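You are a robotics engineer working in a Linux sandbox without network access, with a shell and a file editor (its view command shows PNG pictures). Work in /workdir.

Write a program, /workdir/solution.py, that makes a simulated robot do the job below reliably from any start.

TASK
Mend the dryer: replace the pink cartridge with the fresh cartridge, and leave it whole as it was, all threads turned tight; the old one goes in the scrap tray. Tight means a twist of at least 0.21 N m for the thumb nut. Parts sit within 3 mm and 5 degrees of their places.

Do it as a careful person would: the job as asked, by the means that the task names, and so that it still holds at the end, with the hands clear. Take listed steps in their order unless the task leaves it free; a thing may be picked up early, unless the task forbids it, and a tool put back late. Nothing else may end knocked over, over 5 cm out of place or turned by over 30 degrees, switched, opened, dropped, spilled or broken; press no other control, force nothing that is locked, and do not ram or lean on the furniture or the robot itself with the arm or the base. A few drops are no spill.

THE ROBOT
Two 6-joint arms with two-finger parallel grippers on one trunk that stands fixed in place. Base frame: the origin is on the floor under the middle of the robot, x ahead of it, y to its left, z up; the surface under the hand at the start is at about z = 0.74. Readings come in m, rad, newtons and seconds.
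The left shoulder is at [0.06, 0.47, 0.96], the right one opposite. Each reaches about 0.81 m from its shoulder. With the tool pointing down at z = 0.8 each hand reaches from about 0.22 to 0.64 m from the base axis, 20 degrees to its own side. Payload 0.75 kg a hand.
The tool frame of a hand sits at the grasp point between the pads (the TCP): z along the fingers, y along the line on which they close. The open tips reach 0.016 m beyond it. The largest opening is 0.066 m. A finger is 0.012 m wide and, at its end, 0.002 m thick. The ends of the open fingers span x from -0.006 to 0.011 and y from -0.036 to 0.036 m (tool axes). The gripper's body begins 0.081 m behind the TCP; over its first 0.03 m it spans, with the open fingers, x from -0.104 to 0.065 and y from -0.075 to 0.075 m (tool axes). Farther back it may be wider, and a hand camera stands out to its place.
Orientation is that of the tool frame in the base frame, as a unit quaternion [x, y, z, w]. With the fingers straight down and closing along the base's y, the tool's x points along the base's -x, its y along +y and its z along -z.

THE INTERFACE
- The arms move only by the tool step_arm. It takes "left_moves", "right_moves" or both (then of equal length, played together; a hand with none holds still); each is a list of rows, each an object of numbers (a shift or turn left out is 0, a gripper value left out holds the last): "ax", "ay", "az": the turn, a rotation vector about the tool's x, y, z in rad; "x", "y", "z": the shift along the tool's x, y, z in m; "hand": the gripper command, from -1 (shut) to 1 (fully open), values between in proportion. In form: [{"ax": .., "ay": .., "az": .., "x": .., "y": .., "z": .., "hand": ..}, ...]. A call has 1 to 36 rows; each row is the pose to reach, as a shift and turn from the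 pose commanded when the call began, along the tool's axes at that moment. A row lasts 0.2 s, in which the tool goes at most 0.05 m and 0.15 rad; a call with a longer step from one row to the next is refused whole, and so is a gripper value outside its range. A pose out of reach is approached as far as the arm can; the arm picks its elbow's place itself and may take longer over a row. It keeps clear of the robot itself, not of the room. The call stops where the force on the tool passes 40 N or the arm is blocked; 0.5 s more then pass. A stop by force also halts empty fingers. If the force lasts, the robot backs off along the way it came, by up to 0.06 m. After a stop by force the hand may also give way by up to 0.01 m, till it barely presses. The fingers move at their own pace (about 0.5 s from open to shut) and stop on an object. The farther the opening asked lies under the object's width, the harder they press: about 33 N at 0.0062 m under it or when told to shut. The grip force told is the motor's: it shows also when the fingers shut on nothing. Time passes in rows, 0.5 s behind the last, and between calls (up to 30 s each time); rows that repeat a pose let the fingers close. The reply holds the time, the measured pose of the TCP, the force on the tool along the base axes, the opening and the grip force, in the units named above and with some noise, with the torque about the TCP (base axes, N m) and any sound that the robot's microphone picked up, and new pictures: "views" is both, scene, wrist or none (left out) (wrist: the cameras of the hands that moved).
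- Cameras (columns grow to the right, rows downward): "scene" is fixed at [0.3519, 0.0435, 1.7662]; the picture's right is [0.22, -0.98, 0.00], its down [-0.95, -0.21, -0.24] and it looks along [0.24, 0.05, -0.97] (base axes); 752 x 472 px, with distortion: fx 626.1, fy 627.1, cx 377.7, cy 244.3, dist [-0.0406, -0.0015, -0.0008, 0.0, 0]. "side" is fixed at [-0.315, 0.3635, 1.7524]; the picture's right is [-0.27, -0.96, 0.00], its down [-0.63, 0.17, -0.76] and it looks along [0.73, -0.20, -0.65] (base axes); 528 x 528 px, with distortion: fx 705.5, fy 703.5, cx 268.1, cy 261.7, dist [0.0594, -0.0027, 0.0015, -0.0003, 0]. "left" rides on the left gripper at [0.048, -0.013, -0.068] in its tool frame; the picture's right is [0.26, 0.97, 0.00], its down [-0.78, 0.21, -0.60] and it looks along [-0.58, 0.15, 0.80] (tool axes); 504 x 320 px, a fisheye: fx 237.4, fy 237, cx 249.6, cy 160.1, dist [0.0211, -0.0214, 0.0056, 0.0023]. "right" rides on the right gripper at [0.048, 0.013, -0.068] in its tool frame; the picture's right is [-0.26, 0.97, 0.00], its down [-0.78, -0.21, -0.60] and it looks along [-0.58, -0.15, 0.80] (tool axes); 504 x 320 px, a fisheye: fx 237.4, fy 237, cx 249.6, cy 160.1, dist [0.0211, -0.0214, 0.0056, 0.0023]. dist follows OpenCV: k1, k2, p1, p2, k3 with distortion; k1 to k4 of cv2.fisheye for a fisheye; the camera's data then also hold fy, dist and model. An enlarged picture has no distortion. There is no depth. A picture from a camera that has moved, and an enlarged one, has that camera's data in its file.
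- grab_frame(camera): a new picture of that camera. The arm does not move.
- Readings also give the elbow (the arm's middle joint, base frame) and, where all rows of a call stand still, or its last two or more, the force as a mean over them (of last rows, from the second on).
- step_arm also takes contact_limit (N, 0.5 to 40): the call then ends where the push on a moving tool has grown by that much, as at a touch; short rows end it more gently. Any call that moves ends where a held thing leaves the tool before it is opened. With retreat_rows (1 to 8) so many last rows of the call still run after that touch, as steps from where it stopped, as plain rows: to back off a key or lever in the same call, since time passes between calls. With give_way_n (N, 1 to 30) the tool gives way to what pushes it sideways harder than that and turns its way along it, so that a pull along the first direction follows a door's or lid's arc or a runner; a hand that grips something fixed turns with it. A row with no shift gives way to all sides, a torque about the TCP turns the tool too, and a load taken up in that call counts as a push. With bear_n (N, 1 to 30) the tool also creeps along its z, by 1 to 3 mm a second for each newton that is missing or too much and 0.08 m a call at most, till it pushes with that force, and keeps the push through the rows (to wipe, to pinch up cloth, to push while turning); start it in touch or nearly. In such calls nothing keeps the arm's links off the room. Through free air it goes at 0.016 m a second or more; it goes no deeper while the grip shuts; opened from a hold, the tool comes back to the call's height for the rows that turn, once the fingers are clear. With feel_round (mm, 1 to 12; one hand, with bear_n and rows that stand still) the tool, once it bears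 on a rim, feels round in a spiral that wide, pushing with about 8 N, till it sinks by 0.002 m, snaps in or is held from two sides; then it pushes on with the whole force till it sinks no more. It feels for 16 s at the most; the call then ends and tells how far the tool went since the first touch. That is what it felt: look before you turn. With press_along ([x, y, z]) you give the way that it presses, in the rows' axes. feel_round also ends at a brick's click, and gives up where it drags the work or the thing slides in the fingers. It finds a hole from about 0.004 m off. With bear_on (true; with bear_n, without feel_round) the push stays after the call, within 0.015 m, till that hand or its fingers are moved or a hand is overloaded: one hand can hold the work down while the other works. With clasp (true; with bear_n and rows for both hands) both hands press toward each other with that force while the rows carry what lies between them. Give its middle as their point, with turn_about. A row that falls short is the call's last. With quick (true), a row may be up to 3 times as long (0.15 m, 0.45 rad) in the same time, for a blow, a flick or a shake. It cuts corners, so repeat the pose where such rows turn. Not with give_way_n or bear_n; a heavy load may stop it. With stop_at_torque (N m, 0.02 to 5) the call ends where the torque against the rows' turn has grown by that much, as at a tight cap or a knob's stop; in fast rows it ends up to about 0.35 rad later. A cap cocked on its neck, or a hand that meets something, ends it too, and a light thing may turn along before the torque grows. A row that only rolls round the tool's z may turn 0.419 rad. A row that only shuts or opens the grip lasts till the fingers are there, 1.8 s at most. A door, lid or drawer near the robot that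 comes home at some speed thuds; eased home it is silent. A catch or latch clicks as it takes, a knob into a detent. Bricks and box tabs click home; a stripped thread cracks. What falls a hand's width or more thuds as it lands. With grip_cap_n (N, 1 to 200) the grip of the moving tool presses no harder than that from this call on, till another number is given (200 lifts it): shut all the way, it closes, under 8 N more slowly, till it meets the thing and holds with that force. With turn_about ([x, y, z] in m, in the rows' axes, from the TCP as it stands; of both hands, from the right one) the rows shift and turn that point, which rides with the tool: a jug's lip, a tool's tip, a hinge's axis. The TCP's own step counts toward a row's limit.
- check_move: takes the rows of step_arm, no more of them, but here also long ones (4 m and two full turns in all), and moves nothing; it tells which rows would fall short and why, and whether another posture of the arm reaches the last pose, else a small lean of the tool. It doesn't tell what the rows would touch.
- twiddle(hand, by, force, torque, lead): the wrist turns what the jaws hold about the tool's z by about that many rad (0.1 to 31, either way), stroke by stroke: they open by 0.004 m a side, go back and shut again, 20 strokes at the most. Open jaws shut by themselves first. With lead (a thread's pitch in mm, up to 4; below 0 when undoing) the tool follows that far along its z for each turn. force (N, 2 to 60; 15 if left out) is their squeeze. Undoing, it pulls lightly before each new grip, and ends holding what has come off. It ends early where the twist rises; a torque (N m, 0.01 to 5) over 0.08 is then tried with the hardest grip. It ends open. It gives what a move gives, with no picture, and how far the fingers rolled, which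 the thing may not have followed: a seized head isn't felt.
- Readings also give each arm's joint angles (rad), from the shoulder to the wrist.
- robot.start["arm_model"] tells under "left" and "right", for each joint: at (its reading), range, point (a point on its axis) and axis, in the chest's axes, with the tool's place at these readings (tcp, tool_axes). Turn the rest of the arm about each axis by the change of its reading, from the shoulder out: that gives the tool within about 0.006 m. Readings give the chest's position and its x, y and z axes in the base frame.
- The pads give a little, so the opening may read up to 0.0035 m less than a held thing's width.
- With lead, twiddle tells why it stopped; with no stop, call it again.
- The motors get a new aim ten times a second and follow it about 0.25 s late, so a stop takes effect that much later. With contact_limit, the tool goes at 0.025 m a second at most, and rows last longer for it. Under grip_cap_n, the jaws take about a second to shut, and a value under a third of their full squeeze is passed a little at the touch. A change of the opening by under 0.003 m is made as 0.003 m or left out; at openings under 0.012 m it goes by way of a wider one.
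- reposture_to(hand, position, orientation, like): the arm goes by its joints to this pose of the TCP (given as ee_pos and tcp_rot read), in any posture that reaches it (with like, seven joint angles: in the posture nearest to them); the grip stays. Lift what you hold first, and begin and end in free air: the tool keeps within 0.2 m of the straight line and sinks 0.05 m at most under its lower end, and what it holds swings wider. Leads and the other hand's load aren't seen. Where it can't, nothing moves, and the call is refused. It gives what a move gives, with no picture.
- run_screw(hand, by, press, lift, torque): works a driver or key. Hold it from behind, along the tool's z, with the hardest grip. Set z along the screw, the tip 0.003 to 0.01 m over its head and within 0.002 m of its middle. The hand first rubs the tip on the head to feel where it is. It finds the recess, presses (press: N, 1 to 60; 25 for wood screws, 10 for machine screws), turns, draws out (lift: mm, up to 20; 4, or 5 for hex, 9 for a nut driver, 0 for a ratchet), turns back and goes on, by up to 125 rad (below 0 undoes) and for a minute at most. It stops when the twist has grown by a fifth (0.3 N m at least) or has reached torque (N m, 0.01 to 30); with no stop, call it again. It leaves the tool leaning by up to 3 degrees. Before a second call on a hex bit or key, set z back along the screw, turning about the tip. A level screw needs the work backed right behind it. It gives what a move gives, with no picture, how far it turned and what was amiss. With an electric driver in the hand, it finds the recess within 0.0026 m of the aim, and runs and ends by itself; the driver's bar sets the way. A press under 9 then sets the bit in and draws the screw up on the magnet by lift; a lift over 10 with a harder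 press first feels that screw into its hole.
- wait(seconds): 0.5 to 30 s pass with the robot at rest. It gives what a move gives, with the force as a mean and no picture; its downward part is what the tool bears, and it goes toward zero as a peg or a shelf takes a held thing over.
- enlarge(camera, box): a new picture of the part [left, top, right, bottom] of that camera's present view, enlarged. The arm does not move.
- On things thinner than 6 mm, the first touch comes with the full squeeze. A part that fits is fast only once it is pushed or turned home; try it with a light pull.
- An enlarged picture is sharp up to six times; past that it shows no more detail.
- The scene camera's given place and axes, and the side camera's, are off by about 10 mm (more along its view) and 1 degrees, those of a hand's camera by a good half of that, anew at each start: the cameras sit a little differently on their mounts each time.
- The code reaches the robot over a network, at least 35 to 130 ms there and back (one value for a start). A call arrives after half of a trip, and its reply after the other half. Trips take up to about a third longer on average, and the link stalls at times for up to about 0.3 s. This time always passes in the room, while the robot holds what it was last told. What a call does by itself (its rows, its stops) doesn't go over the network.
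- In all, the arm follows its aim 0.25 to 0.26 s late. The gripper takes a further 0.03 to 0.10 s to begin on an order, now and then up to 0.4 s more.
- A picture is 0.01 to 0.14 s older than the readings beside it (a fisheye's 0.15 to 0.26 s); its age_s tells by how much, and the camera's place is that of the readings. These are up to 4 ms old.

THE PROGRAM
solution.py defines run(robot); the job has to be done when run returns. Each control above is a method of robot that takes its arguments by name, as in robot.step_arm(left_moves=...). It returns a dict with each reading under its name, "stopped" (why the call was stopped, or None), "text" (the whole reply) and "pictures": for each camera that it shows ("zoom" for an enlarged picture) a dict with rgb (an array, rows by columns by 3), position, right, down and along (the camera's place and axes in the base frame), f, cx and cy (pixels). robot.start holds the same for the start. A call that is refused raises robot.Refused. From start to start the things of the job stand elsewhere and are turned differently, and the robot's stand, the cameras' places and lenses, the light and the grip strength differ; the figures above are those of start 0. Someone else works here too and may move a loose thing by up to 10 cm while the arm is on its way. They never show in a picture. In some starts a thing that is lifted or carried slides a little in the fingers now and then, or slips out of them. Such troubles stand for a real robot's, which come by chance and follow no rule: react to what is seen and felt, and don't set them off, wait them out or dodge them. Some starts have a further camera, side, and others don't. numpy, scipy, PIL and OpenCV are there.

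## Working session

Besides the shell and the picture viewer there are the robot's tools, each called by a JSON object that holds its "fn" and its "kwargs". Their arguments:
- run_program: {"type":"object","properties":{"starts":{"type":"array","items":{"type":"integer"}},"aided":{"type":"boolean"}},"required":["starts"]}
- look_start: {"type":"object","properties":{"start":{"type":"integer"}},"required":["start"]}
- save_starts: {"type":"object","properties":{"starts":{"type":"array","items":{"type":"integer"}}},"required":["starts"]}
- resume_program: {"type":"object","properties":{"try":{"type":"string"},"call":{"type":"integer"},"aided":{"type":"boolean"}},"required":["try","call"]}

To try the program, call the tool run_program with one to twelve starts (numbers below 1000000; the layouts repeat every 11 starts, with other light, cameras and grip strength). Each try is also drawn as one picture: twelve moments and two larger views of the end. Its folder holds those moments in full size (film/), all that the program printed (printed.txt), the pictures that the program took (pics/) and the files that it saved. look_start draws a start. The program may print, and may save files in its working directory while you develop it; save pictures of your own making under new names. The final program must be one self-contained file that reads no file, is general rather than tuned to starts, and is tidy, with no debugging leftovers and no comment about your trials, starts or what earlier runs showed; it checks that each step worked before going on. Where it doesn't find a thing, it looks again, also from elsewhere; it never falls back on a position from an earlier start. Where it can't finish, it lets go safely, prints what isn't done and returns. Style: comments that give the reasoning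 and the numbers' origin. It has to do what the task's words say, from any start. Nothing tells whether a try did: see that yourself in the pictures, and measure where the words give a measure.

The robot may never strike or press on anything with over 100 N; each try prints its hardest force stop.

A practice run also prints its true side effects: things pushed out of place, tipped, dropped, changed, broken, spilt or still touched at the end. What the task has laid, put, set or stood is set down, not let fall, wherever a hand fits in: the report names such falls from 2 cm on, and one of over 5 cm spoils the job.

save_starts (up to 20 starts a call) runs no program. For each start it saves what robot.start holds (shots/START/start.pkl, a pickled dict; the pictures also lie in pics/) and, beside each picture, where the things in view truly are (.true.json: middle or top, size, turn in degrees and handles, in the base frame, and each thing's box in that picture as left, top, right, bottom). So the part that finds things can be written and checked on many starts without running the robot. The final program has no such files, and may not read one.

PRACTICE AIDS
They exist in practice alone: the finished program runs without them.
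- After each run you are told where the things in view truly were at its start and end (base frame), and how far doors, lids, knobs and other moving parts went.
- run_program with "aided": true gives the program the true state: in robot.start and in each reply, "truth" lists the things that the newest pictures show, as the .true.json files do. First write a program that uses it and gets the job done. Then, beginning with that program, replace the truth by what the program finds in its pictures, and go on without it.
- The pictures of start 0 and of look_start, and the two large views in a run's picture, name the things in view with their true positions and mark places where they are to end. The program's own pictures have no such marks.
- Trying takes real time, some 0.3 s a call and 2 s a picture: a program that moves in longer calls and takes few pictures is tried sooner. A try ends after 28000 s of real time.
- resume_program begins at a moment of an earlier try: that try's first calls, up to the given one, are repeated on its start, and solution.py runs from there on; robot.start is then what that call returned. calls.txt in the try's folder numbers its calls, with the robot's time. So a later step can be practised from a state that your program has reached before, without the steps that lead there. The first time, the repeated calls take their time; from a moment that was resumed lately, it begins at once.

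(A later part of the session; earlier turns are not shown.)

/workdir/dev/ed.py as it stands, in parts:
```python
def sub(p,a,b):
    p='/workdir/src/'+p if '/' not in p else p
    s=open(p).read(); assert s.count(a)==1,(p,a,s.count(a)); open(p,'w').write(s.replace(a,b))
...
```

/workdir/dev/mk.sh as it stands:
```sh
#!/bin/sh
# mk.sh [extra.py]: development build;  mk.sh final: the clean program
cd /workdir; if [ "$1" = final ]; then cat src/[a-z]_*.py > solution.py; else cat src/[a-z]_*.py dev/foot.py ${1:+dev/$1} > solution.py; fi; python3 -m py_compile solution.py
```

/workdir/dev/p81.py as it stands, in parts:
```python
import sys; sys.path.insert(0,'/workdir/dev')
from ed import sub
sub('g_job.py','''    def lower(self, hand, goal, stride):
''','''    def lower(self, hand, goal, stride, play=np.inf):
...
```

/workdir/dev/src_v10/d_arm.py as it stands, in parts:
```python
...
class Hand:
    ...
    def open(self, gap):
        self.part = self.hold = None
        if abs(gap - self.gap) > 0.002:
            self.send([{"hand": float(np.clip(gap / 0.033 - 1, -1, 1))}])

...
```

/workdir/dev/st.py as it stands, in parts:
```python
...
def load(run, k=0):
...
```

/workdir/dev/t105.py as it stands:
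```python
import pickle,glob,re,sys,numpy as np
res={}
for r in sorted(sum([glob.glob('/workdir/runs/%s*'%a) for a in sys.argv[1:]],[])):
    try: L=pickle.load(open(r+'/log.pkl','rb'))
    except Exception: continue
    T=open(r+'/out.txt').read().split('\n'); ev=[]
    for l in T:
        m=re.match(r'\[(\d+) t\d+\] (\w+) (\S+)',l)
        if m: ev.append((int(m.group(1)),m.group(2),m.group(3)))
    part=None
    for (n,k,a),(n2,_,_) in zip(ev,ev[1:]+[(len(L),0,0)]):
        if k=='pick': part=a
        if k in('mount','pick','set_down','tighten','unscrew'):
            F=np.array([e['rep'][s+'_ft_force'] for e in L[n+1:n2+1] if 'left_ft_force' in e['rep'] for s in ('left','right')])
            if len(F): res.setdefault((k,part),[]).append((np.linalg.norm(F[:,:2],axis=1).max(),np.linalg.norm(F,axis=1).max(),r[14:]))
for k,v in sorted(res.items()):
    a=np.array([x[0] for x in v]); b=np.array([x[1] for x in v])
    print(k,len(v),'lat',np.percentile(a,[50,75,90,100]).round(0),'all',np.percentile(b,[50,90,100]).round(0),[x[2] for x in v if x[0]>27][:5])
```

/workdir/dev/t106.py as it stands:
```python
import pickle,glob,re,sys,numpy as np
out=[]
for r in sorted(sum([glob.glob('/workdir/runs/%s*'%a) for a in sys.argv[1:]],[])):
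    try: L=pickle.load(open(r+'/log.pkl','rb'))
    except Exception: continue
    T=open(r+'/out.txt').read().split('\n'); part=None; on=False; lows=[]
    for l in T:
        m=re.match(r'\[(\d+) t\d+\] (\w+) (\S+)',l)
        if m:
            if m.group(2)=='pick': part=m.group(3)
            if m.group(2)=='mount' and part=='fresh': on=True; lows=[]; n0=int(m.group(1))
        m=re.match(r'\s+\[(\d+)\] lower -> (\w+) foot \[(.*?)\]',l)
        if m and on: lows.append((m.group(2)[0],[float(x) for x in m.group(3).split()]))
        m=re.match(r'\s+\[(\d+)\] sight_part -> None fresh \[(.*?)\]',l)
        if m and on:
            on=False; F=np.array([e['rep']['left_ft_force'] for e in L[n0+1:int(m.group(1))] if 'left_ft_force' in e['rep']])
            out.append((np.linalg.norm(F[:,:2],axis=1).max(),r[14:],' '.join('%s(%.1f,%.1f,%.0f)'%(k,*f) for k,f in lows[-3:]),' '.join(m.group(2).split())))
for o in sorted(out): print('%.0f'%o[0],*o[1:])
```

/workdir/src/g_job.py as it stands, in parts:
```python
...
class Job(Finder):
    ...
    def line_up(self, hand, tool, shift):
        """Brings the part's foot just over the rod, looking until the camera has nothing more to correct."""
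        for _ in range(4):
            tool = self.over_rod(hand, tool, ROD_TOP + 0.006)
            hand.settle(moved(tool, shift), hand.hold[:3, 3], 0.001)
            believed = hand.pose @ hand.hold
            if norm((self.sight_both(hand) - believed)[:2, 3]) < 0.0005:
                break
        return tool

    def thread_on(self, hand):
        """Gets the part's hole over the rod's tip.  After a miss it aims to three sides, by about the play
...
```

```bash
cd /workdir && for r in runs/050*; do echo $r $(grep -h 'tighten ->' $r/out.txt | cut -c1-60) snd $(grep -c SOUND $r/out.txt) $(grep -h 'GAVE' $r/out.txt); done; OMP_NUM_THREADS=1 python3 dev/t105.py 050 | grep mount; OMP_NUM_THREADS=1 python3 dev/t106.py 050; grep -v " fit " runs/050_start110/out.txt | sed -n '/bring nut rod/,$p' | cut -c1-170 | head -90
```

```text
runs/050_start103 [552] tighten -> True 0.355 (11s) snd 0
runs/050_start104 [654] tighten -> True 0.375 (11s) snd 0
runs/050_start105 [562] tighten -> True 0.355 (12s) snd 0
runs/050_start106 [509] tighten -> True 0.345 (11s) snd 0 GAVE WAY fresh cartridge [-2. -1.3]
runs/050_start107 [615] tighten -> True 0.385 (14s) snd 0
runs/050_start108 [526] tighten -> True 0.48500000000000004 (13s) snd 0
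runs/050_start109 [653] tighten -> True 0.38 (12s) snd 0
runs/050_start110 [738] tighten -> True 0.36 (11s) snd 0
runs/050_start111 [579] tighten -> True 0.345 (10s) snd 0 GAVE WAY fresh cartridge [-2.4 -0.6]
runs/050_start112 [650] tighten -> True 0.33 (11s) snd 0
runs/050_start113 [486] tighten -> True 0.355 (11s) snd 0
runs/050_start114 [567] tighten -> True 0.42000000000000004 (10s) snd 0
('mount', 'fresh') 13 lat [15. 20. 21. 24.] all [18. 22. 27.] []
('mount', 'jacket') 12 lat [17. 19. 21. 22.] all [18. 21. 22.] []
('mount', 'lid') 13 lat [15. 18. 21. 22.] all [16. 21. 22.] []
('mount', 'nut') 12 lat [16. 18. 20. 22.] all [19. 23. 23.] []
11 050_start105 T(-0.6,0.6,135) T(-0.8,0.2,45) F(0.8,-0.0,30) 0.3 -0.1 31.4
12 050_start103 T(-0.5,0.1,134) T(-0.7,0.2,44) F(0.3,-0.2,30) -0. -0.4 31.7
12 050_start110  -30.7 -194.8 20.2
13 050_start108 T(-2.0,0.5,136) T(-1.2,-0.2,43) F(0.1,-0.2,31) -0.4 0.5 31.3
13 050_start114 T(-0.1,0.1,135) T(-0.5,0.1,43) F(0.4,-0.3,30) 0.2 -0.2 31.6
14 050_start113 T(-0.6,0.3,134) T(-0.6,0.1,44) F(-0.0,0.2,31) -0.1 -0. 31.3
15 050_start106 T(-0.3,0.2,135) T(0.5,1.0,43) F(0.7,-0.4,30) -0.1 -0.5 31.5
16 050_start109 T(-0.8,0.2,134) T(0.1,-0.4,46) F(1.4,-0.5,31) -0.4 -0.4 31.5
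19 050_start111 T(0.7,-0.2,135) T(0.1,0.4,43) F(0.9,0.2,30) -0.7 -0.1 31.5
20 050_start112 T(-0.0,0.1,134) T(1.4,0.1,45) F(2.5,-0.1,31) -0.8 0.4 31.6
21 050_start104 T(0.5,0.0,135) T(0.9,-1.0,45) F(1.5,-1.7,31) -0.4 -0.1 31.4
21 050_start110 T(-0.6,0.3,134) T(-0.4,-0.1,41) F(0.7,-0.4,31) 0.2 0.3 31.1
24 050_start107 T(-0.5,0.2,135) T(-1.2,0.4,43) F(-0.8,0.7,31) 0.4 0.1 31.2
[579 t946] bring nut rod
    [579] plan -> Leg(0.11 left lean 0 rod[557.7 234.7 875.5])  
[579 t946] pick nut left lean 0
Trying again: the nut is not where it was
[583 t954] get_clear L nut
[584 t957] get_clear R nut
[584 t957] search nut
      [587] spot nut 0.60 [556. 434. 759.] tilt 2
    [587] search -> True table [558. 438. 748.] tilt 0  
    [587] plan -> Leg(0.89 left lean 0 rod[557.7 234.7 875.5])  
[587 t962] pick nut left lean 0
    [592] sight_part -> None nut [  3.5 197.2  -0. ] tilt 0.0 err [-0.   3.4 -0.9  1.6 -4.1  0.8] 
    [597] sight_part -> None nut [  3.3 197.3  -0. ] tilt 0.0 err [ 1.1  2.7 -0.9  1.6 -4.1  0.8] 
    [607] sight_hold -> True pinch [-0.7  0.3 13.8] tilt [-0.6 -2. ] gap 30.4 
[607 t1001] mount L
    [611] sight_hold -> True pinch [-0.8  0.3 14. ] tilt [-0.3 -1.8] gap 30.4 
    [611] sight_dryer -> True err [ 0.34  2.21 -2.03  2.21 -3.95  1.09] 
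    [611] sight_both -> [580.9 274.3 895.6] foot [ 23.2  39.6 155.6] tilt [-0.1 -0.6] 
    [618] sight_hold -> True pinch [-0.7  0.3 13.9] tilt [-0.4 -1.9] gap 30.4 
    [618] sight_dryer -> True err [ 0.6   1.38 -2.04  1.34 -4.1   0.75] 
    [618] sight_both -> [558.2 233.2 892.4] foot [  0.5  -1.5 152.4] tilt [0.4 0.6] 
    [622] sight_hold -> True pinch [-0.7  0.3 13.9] tilt [-0.3 -1.9] gap 30.4 
    [622] sight_dryer -> True err [ 0.35  1.31 -1.85  1.4  -3.98  0.73] 
    [622] sight_both -> [556.7 235.1 892.1] foot [ -1.1   0.4 152. ] tilt [1.  0.3] 
    [622] line_up -> [558.1 234.  911.9] foot [ -1.1   0.4 152. ] tilt [1.  0.3] 
    [630] lower -> False foot [ -1.2  -0.4 142.2] tilt [0.8 0.4] dz 1.7 3.0 2.5 2.5 0.1 0.1 -0.1 -0.0 lat 1.2 0.4 0.8 0.6 1.6 1.5 1.3 1.3 
    [632] sight_hold -> True pinch [-1.4  0.3 13.7] tilt [-0.2 -1.2] gap 30.4 
    [632] sight_dryer -> True err [ 0.43  1.41 -1.79  1.35 -4.07  0.64] 
    [632] sight_both -> [556.3 234.9 882.5] foot [ -1.4   0.2 142.5] tilt [ 0.3 -0.2] 
    [639] sight_dryer -> True err [ 1.1   1.14 -1.79  1.64 -4.29  1.14] 
    [639] sight_part -> None nut [ -0.3  -0.2 142.8] tilt 0.0 err [ 1.2  1.2 -1.8  1.6 -4.3  1.1] 
[639 t1051] tighten L
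    [643] sight_dryer -> True err [ 0.37  1.43 -1.98  1.57 -3.88  1.  ] 
    [643] sight_part -> None nut [ -0.9  -0.1 143. ] tilt 0.0 err [ 0.5  1.4 -2.   1.6 -3.9  1. ] 
    [652] lower -> False foot [ -0.1  -0.7 143. ] tilt [-0.3  0.2] dz 0.1 0.1 -0.0 0.1 lat 0.0 0.1 0.2 0.2 
    [658] sight_dryer -> True err [ 0.49  1.52 -2.08  1.5  -3.95  0.77] 
    [658] sight_part -> None nut [ -0.9  -0.1 142.1] tilt 0.0 err [ 0.6  1.5 -2.1  1.5 -4.   0.8] 
    [663] lower -> False foot [ -0.5  -0.7 141.9] tilt [-0.3  0. ] dz 0.1 0.1 0.1 -0.0 lat 0.0 0.0 0.1 0.2 
    [669] sight_dryer -> True err [ 0.61  1.43 -1.97  1.43 -3.89  0.61] 
    [669] sight_part -> None nut [ -0.9  -0.1 141. ] tilt 0.0 err [ 0.8  1.4 -1.9  1.4 -3.9  0.6] 
    [676] lower -> False foot [ -0.4  -0.5 140.8] tilt [-0.6  0.3] dz 0.2 0.0 0.0 0.1 lat 0.0 0.1 0.1 0.1 
    [682] sight_dryer -> True err [ 0.68  1.38 -1.66  1.5  -3.89  0.58] 
    [682] sight_part -> None nut [ -0.8  -0.1 140. ] tilt 0.0 err [ 0.8  1.4 -1.6  1.5 -3.9  0.6] 
    [690] sight_dryer -> True err [ 0.42  1.48 -1.59  1.51 -3.86  0.56] 
    [690] sight_part -> None nut [ -0.8  -0.1 139. ] tilt 0.0 err [ 0.6  1.5 -1.6  1.5 -3.9  0.6] 
    [699] sight_dryer -> True err [ 0.48  1.55 -1.8   1.53 -3.99  0.59] 
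    [699] sight_part -> None nut [ -0.9  -0.  137.9] tilt 0.0 err [ 0.6  1.6 -1.8  1.5 -4.   0.6] 
    [713] sight_dryer -> True err [ 0.57  1.62 -2.06  1.46 -3.98  0.66] 
    [713] sight_part -> None nut [ -0.9  -0.  136.8] tilt 0.0 err [ 0.7  1.6 -2.   1.5 -4.   0.7] 
    [721] sight_dryer -> True err [ 0.7   1.58 -1.75  1.35 -4.05  0.72] 
    [721] sight_part -> None nut [ -0.9   0.  135.7] tilt 0.0 err [ 0.9  1.6 -1.7  1.4 -4.1  0.7] 
   [725] STOP stopped in row 4 (left hand): the torque grew by the amount asked; the commanded pose is now the measured one
    [730] sight_dryer -> True err [ 0.64  1.55 -1.69  1.43 -4.01  0.62] 
    [730] sight_part -> None nut [ -0.8  -0.  135.7] tilt 0.0 err [ 0.8  1.6 -1.7  1.4 -4.   0.6] 
    [738] tighten -> True 0.36 (11s)
    [738] secure -> True  (13s)
[738 t1210] bring pink tray
[738 t1210] search pink
      [742] spot pink cartridge 0.58 [613. -73. 800.] tilt 1
    [742] search -> True tray [620. -75. 778.] tilt 0  (6s)
cpu 243
```

```bash
cd /workdir && ls runs/050_start110 | head -30 | tr '\n' ' '; echo; cat runs/050_start110/printed.txt | head; grep -l "thumb nut" -r runs/050_start110 | head; for r in runs/049* runs/050*; do echo $r $(grep 'sight_part -> None nut' $r/out.txt | tail -3 | sed 's/.*nut \[//; s/\].*//' | awk '{print $3}'); done; python3 - <<'EOF'
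import pickle,numpy as np
for r,n0 in (('050_start110',722),('050_start111',560)):
    L=pickle.load(open('/workdir/runs/%s/log.pkl'%r,'rb')); print(r)
    for e in L[n0:n0+20]:
        p=e['rep']
        if 'left_ee_pos' in p:
            rows=e['kw'].get('left_moves',[])
            print(e['n'],len(rows),{k:round(v,3) for k,v in rows[-1].items() if abs(v)>.002} if rows else '',p['left_ee_pos'][2],p['left_ft_force'],p['left_ft_torque'],p['left_joint angles'][6],p['left_finger_gap'],(p['stopped'] or '')[:20])
EOF
```

```text
calls.txt dbg film film.png fits.pkl log.pkl out.txt pics printed.txt solution.py state_10.pkl state_119.pkl state_176.pkl state_218.pkl state_294.pkl state_469.pkl state_524.pkl state_579.pkl state_738.pkl survey.pkl 
Trying again: the lid slipped out
Trying again: the fresh cartridge slipped out
Trying again: the nut is not where it was
cpu 243

runs/049_start100 136.4 135.3 135.4
runs/049_start101 136.5 135.4 135.3
runs/049_start102 136.5 135.4 135.3
runs/049_start77 136.5 135.2 135.4
runs/049_start78 136.2 135.1 134.7
runs/049_start79 136.6 135.5 135.5
runs/049_start80 136.4 135.2 135.2
runs/049_start95 136.5 135.5 135.4
runs/049_start96 136.6 135.5 135.4
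runs/049_start97 136.6 135.4 135.3
runs/049_start98 136.7 135.5 135.5
runs/049_start99 136.6 135.4 135.4
runs/050_start103 136.4 135.2 135.
runs/050_start104 137. 135.8 135.6
runs/050_start105 136.5 135.4 135.4
runs/050_start106 136.4 135.3 135.3
runs/050_start107 135.4 135.4 135.4
runs/050_start108 136.6 135.5 135.5
runs/050_start109 135.4 135.3 135.2
runs/050_start110 136.8 135.7 135.7
runs/050_start111 136.4 135.2 135.1
runs/050_start112 136.4 135.4 135.4
runs/050_start113 136.6 135.6 135.5
runs/050_start114 136.6 135.4 135.2
050_start110
722 2 {'y': 0.004, 'z': -0.004} 0.8968 [14.9, -5.4, -0.2] [-0.05, -0.03, -0.13] 2.698 0.0433 
723 2 {} 0.8962 [15.4, -6.5, 0.0] [-0.02, 0.11, -0.1] 2.7 0.0433 
724 1 {'hand': -1.0} 0.8963 [18.0, -6.8, -0.1] [-0.03, 0.29, -0.07] 2.7 0.0308 
725 22 {'az': np.float64(5.4)} 0.8963 [10.0, -2.1, 3.6] [-0.05, 0.33, -0.36] 1.993 0.0308 stopped in row 4 (le
726 2 {} 0.8963 [10.0, -3.2, 4.5] [0.04, 0.32, -0.24] 2.0 0.0308 
727 1 {'hand': 0.318} 0.8962 [7.2, -1.8, 1.2] [-0.02, 0.11, -0.16] 2.004 0.0441 
728 2 {'az': np.float64(-0.696)} 0.8964 [-5.4, 2.8, 0.1] [-0.03, 0.04, -0.13] 2.697 0.0441 
729 0  0.8964 [-4.5, 2.6, -0.8] [-0.01, 0.07, -0.12] 2.697 0.0441 
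731 2 {'y': -0.004, 'z': 0.005} 0.8943 [-11.6, 6.0, -0.3] [-0.02, 0.13, -0.04] 2.697 0.0441 
732 2 {'z': -0.006} 0.8955 [-10.3, 4.2, -3.1] [-0.07, -0.09, 0.01] 2.697 0.0441 
733 2 {'z': 0.003} 0.8958 [-9.2, 3.7, -0.2] [0.0, 0.13, -0.03] 2.697 0.0441 
734 1 {'hand': -1.0} 0.8957 [-7.4, 2.2, 0.5] [0.03, -0.05, -0.04] 2.698 0.0304 
735 1 {'az': 0.07} 0.8957 [-4.2, 0.2, 2.1] [0.3, -0.04, 0.45] 2.646 0.0304 
736 1 {'az': 0.07} 0.8955 [7.4, -4.4, 7.1] [0.26, 0.1, 0.49] 2.574 0.0304 
737 1 {'hand': 0.742} 0.8953 [2.6, -1.3, 0.2] [-0.03, 0.09, 0.1] 2.566 0.0574 
738 5 {'z': -0.029, 'ax': -0.003, 'ay': -0.005, 'az': -0.01} 0.9257 [-15.0, 6.3, -2.4] [0.01, -0.09, -0.09] 2.567 0.0574 
739 21 {'x': -0.365, 'y': -0.046, 'z': -0.16, 'ax': 0.067, 'ay': -0.007, 'az': 1.26} 1.0881 [9.2, 1.6, 3.4] [-0.02, 0.1, 0.09] 0.604 0.0574 
740 6 {'x': 0.025, 'y': 0.1, 'z': 0.02, 'ax': -0.036, 'ay': 0.045, 'az': 0.399} 1.07 [7.3, 3.2, 2.4] [-0.02, 0.11, 0.15] -0.007 0.0574 
050_start111
561 2 {'x': -0.002} 0.8998 [5.4, -1.8, -0.2] [-0.03, -0.04, -0.06] 2.695 0.0437 
562 2 {} 0.8998 [6.8, -3.7, 0.2] [-0.07, -0.06, -0.05] 2.695 0.0437 
563 2 {} 0.8998 [3.7, -2.7, -1.3] [-0.07, -0.04, 0.0] 2.695 0.0437 
564 1 {'hand': -1.0} 0.8999 [0.9, -0.8, 0.5] [0.0, -0.23, -0.06] 2.695 0.0301 
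565 22 {'az': np.float64(5.395)} 0.8995 [1.4, 0.3, 0.2] [-0.05, -0.1, -0.33] 2.039 0.0301 stopped in row 4 (le
566 2 {} 0.8996 [-0.8, 1.4, -0.7] [-0.07, -0.35, -0.18] 2.046 0.0299 
567 1 {'hand': 0.318} 0.8996 [-6.2, 2.2, -1.3] [-0.08, -0.07, -0.05] 2.051 0.043 
568 2 {'az': np.float64(-0.649)} 0.8997 [-2.3, 1.8, 0.1] [0.0, -0.05, -0.11] 2.697 0.043 
569 0  0.8997 [0.1, 0.3, 0.0] [-0.04, 0.08, -0.12] 2.704 0.043 
571 2 {'x': -0.002, 'y': -0.002} 0.897 [6.9, -2.6, 0.3] [-0.03, 0.03, 0.03] 2.704 0.043 
572 2 {} 0.8972 [-6.7, 2.3, -1.5] [-0.03, -0.05, -0.03] 2.704 0.043 
573 2 {} 0.8973 [-4.2, 1.0, -1.6] [-0.07, -0.03, 0.03] 2.704 0.043 
574 1 {'hand': -1.0} 0.8974 [-7.0, 2.3, -0.1] [0.2, -0.23, 0.12] 2.702 0.0304 
575 1 {'az': 0.07} 0.8975 [-3.9, 0.5, 0.7] [0.18, 0.06, 0.28] 2.648 0.0301 
576 1 {'az': 0.07} 0.8976 [-9.6, 2.5, -0.2] [0.12, -0.12, 0.44] 2.58 0.0299 
577 1 {'az': 0.07} 0.8976 [2.1, -2.7, 0.7] [0.16, 0.14, 0.43] 2.51 0.0299 
578 1 {'hand': 0.742} 0.8977 [-5.0, 1.5, -0.5] [0.06, -0.06, 0.11] 2.491 0.058 
579 5 {'x': 0.005, 'y': 0.004, 'z': -0.041, 'ax': 0.006, 'ay': 0.01, 'az': -0.006} 0.9284 [0.2, -1.1, -5.6] [0.02, -0.15, -0.12] 2.503 0.058 
```

View /workdir/runs/050_start110/film.png

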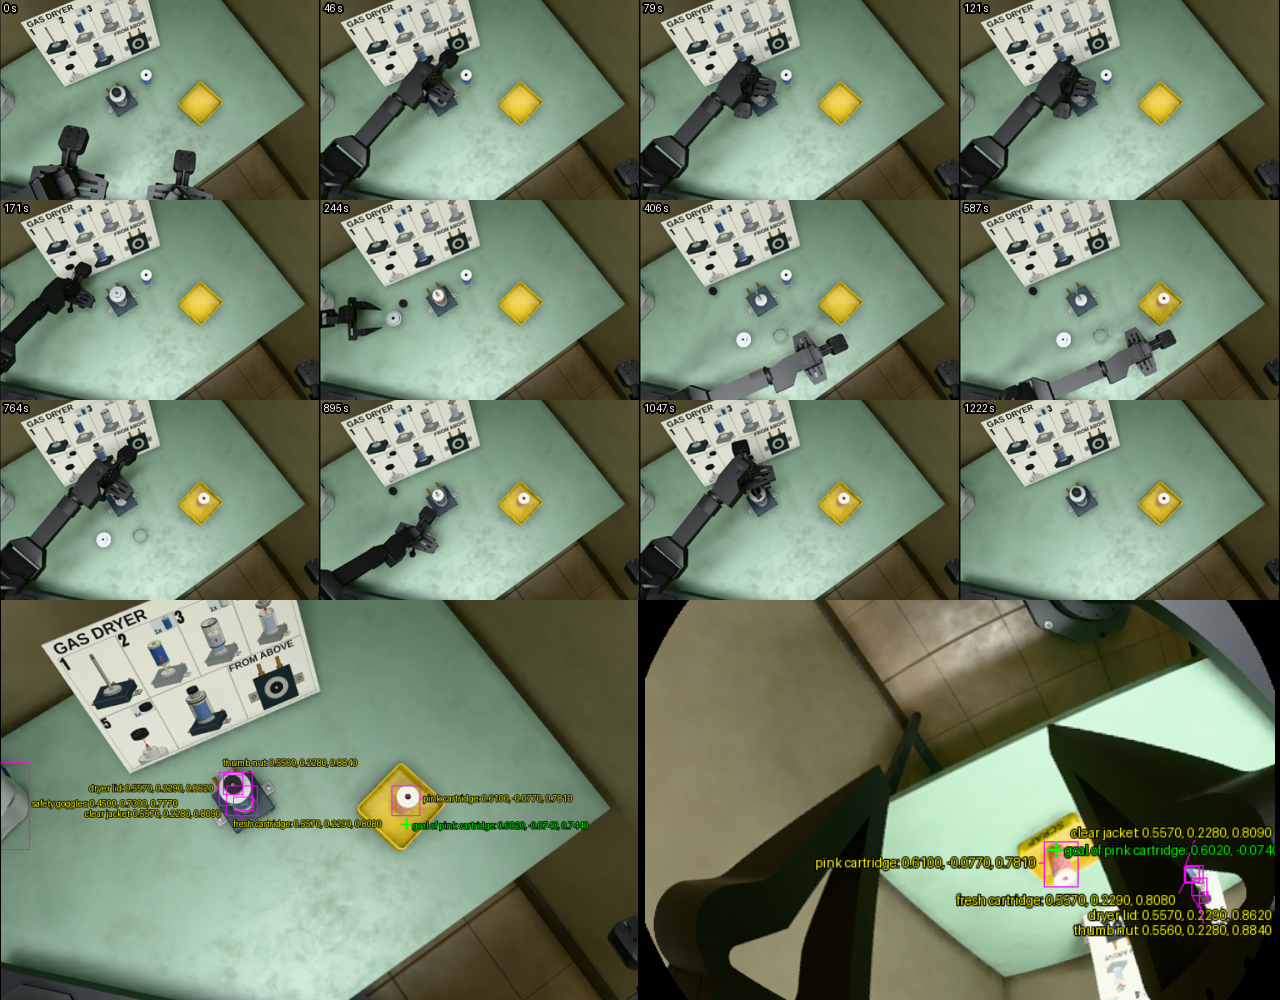

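```bash
cd /workdir && sh dev/mk.sh final && cp -r src dev/src_v11 && cp solution.py dev/final_v11.py && wc -l solution.py && awk 'length>120' solution.py | wc -l && python3 -m pyflakes solution.py 2>&1 | head; diff dev/final_v10.py solution.py; grep -nE "open\(.*['\"]|pickle|import " solution.py; sed -n 1,40p solution.py
```

```text
1922 solution.py
0
python3.13: No module named pyflakes
1584c1584
<     def lower(self, hand, goal, stride):
---
>     def lower(self, hand, goal, stride, play=np.inf):
1589a1590,1591
>             if norm(miss[:2]) > play:  # the rod keeps the part closer than that: the hand's place is misjudged
>                 hand.error, miss[:2] = hand.error + np.r_[miss[:2], 0, 0, 0, 0], 0
1698c1700,1701
<                 if self.on_tip(self.sight_both(hand)) or part is self.nut and not self.comes_away(hand):
---
>                 seen_on = self.on_tip(self.sight_both(hand))
>                 if self.start_thread(hand, seen_on) if part is self.nut else seen_on:
1699a1703
>                 tool = hand.pose
1716,1717d1719
<         elif norm(hand.hold[:2, 3]) < 0.0012:  # off the wrist's axis, it is turned only after a new grip
<             hand.check_hold(self.wind_to(hand, -self.ROLL, 0.25))
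1724a1727
>         play = max(part.bore - 0.0035, 0.002)  # on the rod's 4 mm of radius, with 0.5 mm to spare
1730,1731c1733,1734
<             if self.lower(hand, moved(home, UP * 0.014), 0.008):
<                 self.lower(hand, moved(home, -UP * 0.008), 0.002)
---
>             if self.lower(hand, moved(home, UP * 0.014), 0.008, play):
>                 self.lower(hand, moved(home, -UP * 0.008), 0.002, play)
1762c1765,1767
<         """Pulls with 7 mm of the arm's spring.  On the thread the nut gives 0.4 mm at most."""
---
>         """Pulls with the arm's spring, 7 mm at a time, until the nut follows or holds back harder
>         than the joints' friction can.  On the thread it gives 1 mm at most."""
>         hand.relax()
1764,1766c1769,1774
<         hand.line(moved(start, UP * 0.007))
<         if hand.pose[2, 3] - start[2, 3] > 0.002:
<             return True
---
>         for _ in range(3):
>             hand.line(moved(start, UP * 0.007))
>             if hand.pose[2, 3] - start[2, 3] > 0.002:
>                 return True
>             if hand.borne < -8:
>                 break
1768a1777,1785
> 
>     def start_thread(self, hand, seen_on):
>         """Gives the nut on the rod's tip its first stroke, and tells whether it is safe to let go of it."""
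>         if not seen_on and self.comes_away(hand):
>             return False
>         if norm(hand.hold[:2, 3]) > 0.0012:  # off the wrist's axis, it is turned only after a new grip
>             return True
>         hand.check_hold(self.wind_to(hand, -self.ROLL, 0.25))
>         return not self.comes_away(hand)
14:import itertools
15:from collections import namedtuple
17:import cv2
18:import numpy as np
19:from numpy.linalg import inv, norm
20:from scipy.spatial import ConvexHull
21:from scipy.spatial.transform import Rotation
"""Change the cartridge of the gas dryer.

Nut, lid and jacket come off the dryer's rod and are stood on free table; the pink
cartridge goes to the tray, the fresh one onto the rod, and the rest back on.

The arm's readings are millimetres and degrees off, far more than the play of the
parts on the rod.  So each grip and each fit is aimed with the hand's own camera:
the outline of a known shape is laid over the picture, and that tells where the
thing lies as seen from the fingers.  Each step is checked by camera, finger gap
or force; a part that slips or is moved is searched for, righted and taken again.

Lengths are in m and angles in rad, except that shapes are written in mm.
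"""
import itertools
from collections import namedtuple

import cv2
import numpy as np
from numpy.linalg import inv, norm
from scipy.spatial import ConvexHull
from scipy.spatial.transform import Rotation

UP = np.array([0.0, 0.0, 1.0])
TABLE_Z = 0.74  # from the robot's description


class Trouble(Exception):
    """A step did not work out; the text says which."""


# ---------------------------------------------------------------- poses

def frame(rotation=None, position=(0, 0, 0)):
    pose = np.eye(4)
    if rotation is not None:
        pose[:3, :3] = rotation
    pose[:3, 3] = position
    return pose
```

```bash
cd /workdir && python3 - <<'EOF'
import sys; sys.path.insert(0,'/workdir/dev')
from ed import sub
sub('g_job.py','''                    return tool
                tool = hand.pose
''','''                    return tool
                tool = hand.pose  # a stroke on the nut has turned the wrist
''')
EOF
sh dev/mk.sh final && rm -r dev/src_v11 && cp -r src dev/src_v11 && cp solution.py dev/final_v11.py && md5sum solution.py && tail -12 solution.py
```

```text
3534f7c57ae78643ac8b302d28f06929  solution.py
                print(f"The {hand.side} hand is not parked: {trouble}")


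def run(robot):
    job = Job(robot)
    try:
        job.work()
    except (Trouble, robot.Refused) as trouble:
        print(f"Giving up: {trouble}")
        for part, goal in job.steps:
            print(f"Not done: the {part.name} to the {goal}")
    job.withdraw()
```

{"fn": "run_program", "kwargs": {"starts": [115,116,117,118,119,120,121,122,123,124,125,126]}}

```text
start 115: the program ran to its end; ended at 970 s after 636 calls; force stops 0; side effects: none; picture: runs/051_start115/film.png
truly, at the start (base frame, m): fresh cartridge middle [0.69, 0.167, 0.777], turned -118.0 degrees; clear jacket middle [0.556, 0.229, 0.809], turned -45.0 degrees; dryer lid middle [0.556, 0.229, 0.862], turned -45.0 degrees; thumb nut middle [0.556, 0.229, 0.884], turned -45.0 degrees; pink cartridge middle [0.556, 0.229, 0.808], turned -45.0 degrees; gel tray top [0.496, -0.007, 0.744], turned 160.0 degrees; scrap tray middle [0.496, -0.007, 0.757], turned 160.0 degrees
truly, at the end (base frame, m): fresh cartridge middle [0.557, 0.229, 0.808], turned 138.0 degrees; clear jacket middle [0.557, 0.228, 0.809], turned -45.0 degrees; dryer lid middle [0.556, 0.228, 0.862], turned -78.0 degrees; thumb nut middle [0.556, 0.229, 0.884], turned -134.0 degrees; pink cartridge middle [0.496, -0.007, 0.781], turned -86.0 degrees; gel tray top [0.496, -0.007, 0.744], turned 160.0 degrees; safety goggles middle [0.45, 0.731, 0.777], turned -30.0 degrees

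start 116: the program ran to its end; ended at 839 s after 594 calls; force stops 0; side effects: none; picture: runs/051_start116/film.png
truly, at the start (base frame, m): fresh cartridge middle [0.598, 0.15, 0.777], turned -13.0 degrees; clear jacket middle [0.486, 0.299, 0.809], turned -45.0 degrees; dryer lid middle [0.486, 0.299, 0.862], turned -45.0 degrees; thumb nut middle [0.486, 0.299, 0.884], turned -45.0 degrees; pink cartridge middle [0.486, 0.299, 0.808], turned -45.0 degrees; gel tray top [0.518, -0.041, 0.744], turned -74.0 degrees; scrap tray middle [0.518, -0.041, 0.757], turned -74.0 degrees; leaflet middle [0.599, 0.446, 0.873], turned -35.0 degrees
truly, at the end (base frame, m): fresh cartridge middle [0.486, 0.299, 0.808], turned -4.0 degrees; clear jacket middle [0.486, 0.298, 0.809], turned -46.0 degrees; dryer lid middle [0.486, 0.299, 0.862], turned -44.0 degrees; thumb nut middle [0.486, 0.299, 0.884], turned -130.0 degrees; pink cartridge middle [0.52, -0.048, 0.781], turned -33.0 degrees; gel tray top [0.518, -0.041, 0.744], turned -74.0 degrees; safety goggles middle [0.38, 0.801, 0.777], turned -30.0 degrees; leaflet middle [0.599, 0.446, 0.873], turned -35.0 degrees
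Trying again: the pink cartridge slipped out

start 117: the program ran to its end; ended at 767 s after 542 calls; force stops 0; side effects: none; picture: runs/051_start117/film.png
truly, at the start (base frame, m): fresh cartridge middle [0.597, 0.191, 0.777], turned -87.0 degrees; clear jacket middle [0.556, 0.299, 0.809], turned -45.0 degrees; dryer lid middle [0.556, 0.299, 0.862], turned -45.0 degrees; thumb nut middle [0.556, 0.299, 0.884], turned -45.0 degrees; pink cartridge middle [0.556, 0.299, 0.808], turned -45.0 degrees; gel tray top [0.467, -0.019, 0.744], turned -71.0 degrees; scrap tray middle [0.467, -0.019, 0.757], turned -71.0 degrees
truly, at the end (base frame, m): fresh cartridge middle [0.556, 0.299, 0.808], turned -65.0 degrees; clear jacket middle [0.557, 0.298, 0.809], turned -46.0 degrees; dryer lid middle [0.557, 0.299, 0.862], turned -42.0 degrees; thumb nut middle [0.556, 0.299, 0.884], turned -133.0 degrees; pink cartridge middle [0.451, -0.002, 0.781], turned -76.0 degrees; gel tray top [0.467, -0.019, 0.744], turned -71.0 degrees; safety goggles middle [0.45, 0.801, 0.777], turned -30.0 degrees

start 118: the program ran to its end; ended at 853 s after 577 calls; force stops 0; side effects: none; picture: runs/051_start118/film.png
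truly, at the start (base frame, m): fresh cartridge middle [0.6, 0.137, 0.777], turned 135.0 degrees; clear jacket middle [0.521, 0.264, 0.809], turned -45.0 degrees; dryer lid middle [0.521, 0.264, 0.862], turned -45.0 degrees; thumb nut middle [0.521, 0.264, 0.884], turned -45.0 degrees; pink cartridge middle [0.521, 0.264, 0.808], turned -45.0 degrees; gel tray top [0.404, 0.055, 0.744], turned -47.0 degrees; scrap tray middle [0.404, 0.055, 0.757], turned -47.0 degrees; leaflet middle [0.66, 0.371, 0.873], turned -44.0 degrees
truly, at the end (base frame, m): fresh cartridge middle [0.522, 0.264, 0.808], turned 113.0 degrees; clear jacket middle [0.522, 0.263, 0.809], turned -46.0 degrees; dryer lid middle [0.522, 0.264, 0.862], turned -45.0 degrees; thumb nut middle [0.521, 0.264, 0.884], turned -144.0 degrees; pink cartridge middle [0.4, 0.049, 0.781], turned -116.0 degrees; gel tray top [0.405, 0.055, 0.744], turned -47.0 degrees; safety goggles middle [0.415, 0.766, 0.777], turned -30.0 degrees

start 119: the program ran to its end; ended at 779 s after 543 calls; force stops 0; side effects: none; picture: runs/051_start119/film.png
truly, at the start (base frame, m): fresh cartridge middle [0.525, 0.191, 0.777], turned 134.0 degrees; clear jacket middle [0.486, 0.299, 0.809], turned -45.0 degrees; dryer lid middle [0.486, 0.299, 0.862], turned -45.0 degrees; thumb nut middle [0.486, 0.299, 0.884], turned -45.0 degrees; pink cartridge middle [0.486, 0.299, 0.808], turned -45.0 degrees; gel tray top [0.437, -0.027, 0.744], turned -74.0 degrees; scrap tray middle [0.437, -0.027, 0.757], turned -74.0 degrees
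truly, at the end (base frame, m): fresh cartridge middle [0.486, 0.299, 0.808], turned 145.0 degrees; clear jacket middle [0.487, 0.299, 0.809], turned -43.0 degrees; dryer lid middle [0.486, 0.299, 0.862], turned -44.0 degrees; thumb nut middle [0.486, 0.299, 0.884], turned -138.0 degrees; pink cartridge middle [0.425, -0.016, 0.781], turned -77.0 degrees; gel tray top [0.437, -0.027, 0.744], turned -74.0 degrees; safety goggles middle [0.38, 0.801, 0.777], turned -30.0 degrees

start 120: the program ran to its end; ended at 824 s after 576 calls; force stops 0; side effects: none; picture: runs/051_start120/film.png
truly, at the start (base frame, m): fresh cartridge middle [0.641, 0.179, 0.777], turned 68.0 degrees; clear jacket middle [0.521, 0.264, 0.809], turned -45.0 degrees; dryer lid middle [0.521, 0.264, 0.862], turned -45.0 degrees; thumb nut middle [0.521, 0.264, 0.884], turned -45.0 degrees; pink cartridge middle [0.521, 0.264, 0.808], turned -45.0 degrees; gel tray top [0.381, 0.04, 0.744], turned -20.0 degrees; scrap tray middle [0.381, 0.04, 0.757], turned -20.0 degrees
truly, at the end (base frame, m): fresh cartridge middle [0.521, 0.264, 0.808], turned 129.0 degrees; clear jacket middle [0.522, 0.263, 0.809], turned -47.0 degrees; dryer lid middle [0.521, 0.264, 0.862], turned -46.0 degrees; thumb nut middle [0.521, 0.264, 0.884], turned -141.0 degrees; pink cartridge middle [0.383, 0.047, 0.781], turned -88.0 degrees; gel tray top [0.381, 0.04, 0.744], turned -20.0 degrees; safety goggles middle [0.415, 0.766, 0.777], turned -30.0 degrees; leaflet middle [0.653, 0.459, 0.873], turned -56.0 degrees

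start 121: the program ran to its end; ended at 976 s after 628 calls; force stops 0; side effects: none; picture: runs/051_start121/film.png
truly, at the start (base frame, m): fresh cartridge middle [0.66, 0.149, 0.777], turned 43.0 degrees; clear jacket middle [0.556, 0.228, 0.809], turned -45.0 degrees; dryer lid middle [0.556, 0.228, 0.862], turned -45.0 degrees; thumb nut middle [0.556, 0.228, 0.884], turned -45.0 degrees; pink cartridge middle [0.556, 0.228, 0.808], turned -45.0 degrees; gel tray top [0.602, -0.074, 0.744], turned -33.0 degrees; scrap tray middle [0.602, -0.074, 0.757], turned -33.0 degrees
truly, at the end (base frame, m): fresh cartridge middle [0.556, 0.228, 0.808], turned 43.0 degrees; clear jacket middle [0.557, 0.228, 0.809], turned -46.0 degrees; dryer lid middle [0.557, 0.228, 0.862], turned -139.0 degrees; thumb nut middle [0.556, 0.228, 0.884], turned -134.0 degrees; pink cartridge middle [0.606, -0.076, 0.781], turned -82.0 degrees; gel tray top [0.602, -0.074, 0.744], turned -33.0 degrees; safety goggles middle [0.45, 0.73, 0.777], turned -30.0 degrees

start 122: the program ran to its end; ended at 856 s after 575 calls; force stops 0; side effects: none; picture: runs/051_start122/film.png
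truly, at the start (base frame, m): fresh cartridge middle [0.631, 0.107, 0.777], turned 78.0 degrees; clear jacket middle [0.556, 0.228, 0.809], turned -45.0 degrees; dryer lid middle [0.556, 0.228, 0.862], turned -45.0 degrees; thumb nut middle [0.556, 0.228, 0.884], turned -45.0 degrees; pink cartridge middle [0.556, 0.228, 0.808], turned -45.0 degrees; gel tray top [0.458, 0.056, 0.744], turned -7.0 degrees; scrap tray middle [0.458, 0.056, 0.757], turned -7.0 degrees
truly, at the end (base frame, m): fresh cartridge middle [0.556, 0.229, 0.808], turned -139.0 degrees; clear jacket middle [0.557, 0.228, 0.809], turned -49.0 degrees; dryer lid middle [0.556, 0.229, 0.862], turned 7.0 degrees; thumb nut middle [0.556, 0.228, 0.884], turned -135.0 degrees; pink cartridge middle [0.463, 0.049, 0.781], turned -81.0 degrees; gel tray top [0.458, 0.056, 0.744], turned -7.0 degrees; safety goggles middle [0.45, 0.73, 0.777], turned -30.0 degrees

start 123: the program ran to its end; ended at 986 s after 645 calls; force stops 0; side effects: none; picture: runs/051_start123/film.png
truly, at the start (base frame, m): fresh cartridge middle [0.654, 0.139, 0.777], turned -158.0 degrees; clear jacket middle [0.556, 0.228, 0.809], turned -45.0 degrees; dryer lid middle [0.556, 0.228, 0.862], turned -45.0 degrees; thumb nut middle [0.556, 0.228, 0.884], turned -45.0 degrees; pink cartridge middle [0.556, 0.228, 0.808], turned -45.0 degrees; gel tray top [0.596, -0.128, 0.744], turned -65.0 degrees; scrap tray middle [0.596, -0.128, 0.757], turned -65.0 degrees
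truly, at the end (base frame, m): fresh cartridge middle [0.556, 0.229, 0.808], turned 97.0 degrees; clear jacket middle [0.557, 0.228, 0.809], turned -51.0 degrees; dryer lid middle [0.557, 0.229, 0.862], turned -33.0 degrees; thumb nut middle [0.556, 0.228, 0.884], turned -133.0 degrees; pink cartridge middle [0.598, -0.125, 0.781], turned -66.0 degrees; gel tray top [0.596, -0.128, 0.744], turned -65.0 degrees; safety goggles middle [0.45, 0.73, 0.777], turned -30.0 degrees
Trying again: the lid is not where it was

start 124: the program ran to its end; ended at 763 s after 526 calls; force stops 0; side effects: none; picture: runs/051_start124/film.png
truly, at the start (base frame, m): fresh cartridge middle [0.384, 0.252, 0.777], turned -173.0 degrees; clear jacket middle [0.45, 0.334, 0.809], turned -45.0 degrees; dryer lid middle [0.45, 0.334, 0.862], turned -45.0 degrees; thumb nut middle [0.45, 0.334, 0.884], turned -45.0 degrees; pink cartridge middle [0.45, 0.334, 0.808], turned -45.0 degrees; gel tray top [0.346, 0.027, 0.744], turned -31.0 degrees; leaflet middle [0.581, 0.511, 0.873], turned -30.0 degrees
truly, at the end (base frame, m): fresh cartridge middle [0.451, 0.334, 0.808], turned -98.0 degrees; clear jacket middle [0.451, 0.334, 0.809], turned -46.0 degrees; dryer lid middle [0.451, 0.334, 0.862], turned -41.0 degrees; thumb nut middle [0.45, 0.334, 0.884], turned -139.0 degrees; pink cartridge middle [0.341, 0.037, 0.781], turned -113.0 degrees; gel tray top [0.346, 0.027, 0.744], turned -31.0 degrees; safety goggles middle [0.344, 0.836, 0.777], turned -30.0 degrees; leaflet middle [0.581, 0.511, 0.873], turned -30.0 degrees

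start 125: the program ran to its end; ended at 822 s after 558 calls; force stops 0; side effects: none; picture: runs/051_start125/film.png
truly, at the start (base frame, m): fresh cartridge middle [0.48, 0.187, 0.777], turned -4.0 degrees; clear jacket middle [0.486, 0.299, 0.809], turned -45.0 degrees; dryer lid middle [0.486, 0.299, 0.862], turned -45.0 degrees; thumb nut middle [0.486, 0.299, 0.884], turned -45.0 degrees; pink cartridge middle [0.486, 0.299, 0.808], turned -45.0 degrees; gel tray top [0.504, -0.008, 0.744], turned -64.0 degrees; scrap tray middle [0.504, -0.008, 0.757], turned -64.0 degrees; leaflet middle [0.674, 0.347, 0.873], turned -48.0 degrees
truly, at the end (base frame, m): fresh cartridge middle [0.486, 0.299, 0.808], turned 38.0 degrees; clear jacket middle [0.487, 0.299, 0.809], turned -46.0 degrees; dryer lid middle [0.486, 0.299, 0.862], turned -32.0 degrees; thumb nut middle [0.486, 0.299, 0.884], turned -133.0 degrees; pink cartridge middle [0.511, -0.002, 0.781], turned -91.0 degrees; gel tray top [0.504, -0.008, 0.744], turned -64.0 degrees; safety goggles middle [0.38, 0.801, 0.777], turned -30.0 degrees

start 126: the program ran to its end; ended at 889 s after 615 calls; force stops 0; side effects: none; picture: runs/051_start126/film.png
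truly, at the start (base frame, m): fresh cartridge middle [0.69, 0.166, 0.777], turned -118.0 degrees; clear jacket middle [0.556, 0.228, 0.809], turned -45.0 degrees; dryer lid middle [0.556, 0.228, 0.862], turned -45.0 degrees; thumb nut middle [0.556, 0.228, 0.884], turned -45.0 degrees; pink cartridge middle [0.556, 0.228, 0.808], turned -45.0 degrees; gel tray top [0.496, -0.007, 0.744], turned 160.0 degrees; scrap tray middle [0.496, -0.007, 0.757], turned 160.0 degrees
truly, at the end (base frame, m): fresh cartridge middle [0.556, 0.229, 0.808], turned 120.0 degrees; clear jacket middle [0.557, 0.228, 0.809], turned -45.0 degrees; dryer lid middle [0.557, 0.229, 0.862], turned -48.0 degrees; thumb nut middle [0.556, 0.228, 0.884], turned -134.0 degrees; pink cartridge middle [0.507, 0.006, 0.781], turned -97.0 degrees; gel tray top [0.496, -0.007, 0.744], turned 160.0 degrees; safety goggles middle [0.45, 0.73, 0.777], turned -30.0 degrees
```

View /workdir/runs/051_start116/film.png

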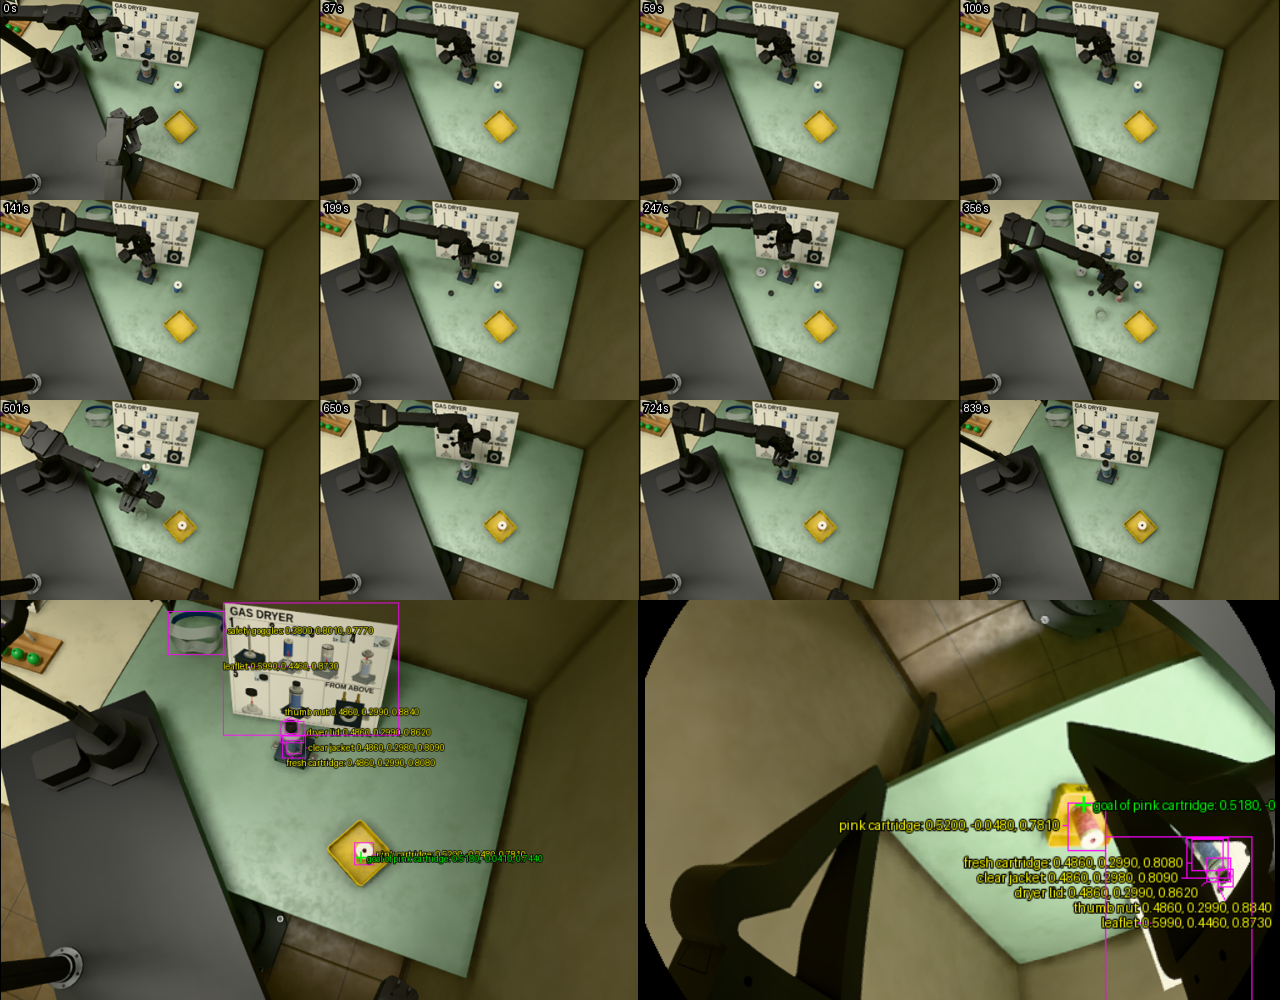

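```bash
cd /workdir && md5sum solution.py runs/051_start126/solution.py && for r in runs/051*; do echo "$r: $(cat $r/printed.txt | tr '\n' ';')"; done; grep -ciE "thud|crack" runs/051*/calls.txt | tr '\n' ' '
```

```text
3534f7c57ae78643ac8b302d28f06929  solution.py
3534f7c57ae78643ac8b302d28f06929  runs/051_start126/solution.py
runs/051_start115: 
runs/051_start116: Trying again: the pink cartridge slipped out;
runs/051_start117: 
runs/051_start118: 
runs/051_start119: 
runs/051_start120: 
runs/051_start121: 
runs/051_start122: 
runs/051_start123: Trying again: the lid is not where it was;
runs/051_start124: 
runs/051_start125: 
runs/051_start126: 
runs/051_start115/calls.txt:0 runs/051_start116/calls.txt:0 runs/051_start117/calls.txt:0 runs/051_start118/calls.txt:0 runs/051_start119/calls.txt:0 runs/051_start120/calls.txt:0 runs/051_start121/calls.txt:0 runs/051_start122/calls.txt:0 runs/051_start123/calls.txt:0 runs/051_start124/calls.txt:0 runs/051_start125/calls.txt:0 runs/051_start126/calls.txt:0 
```

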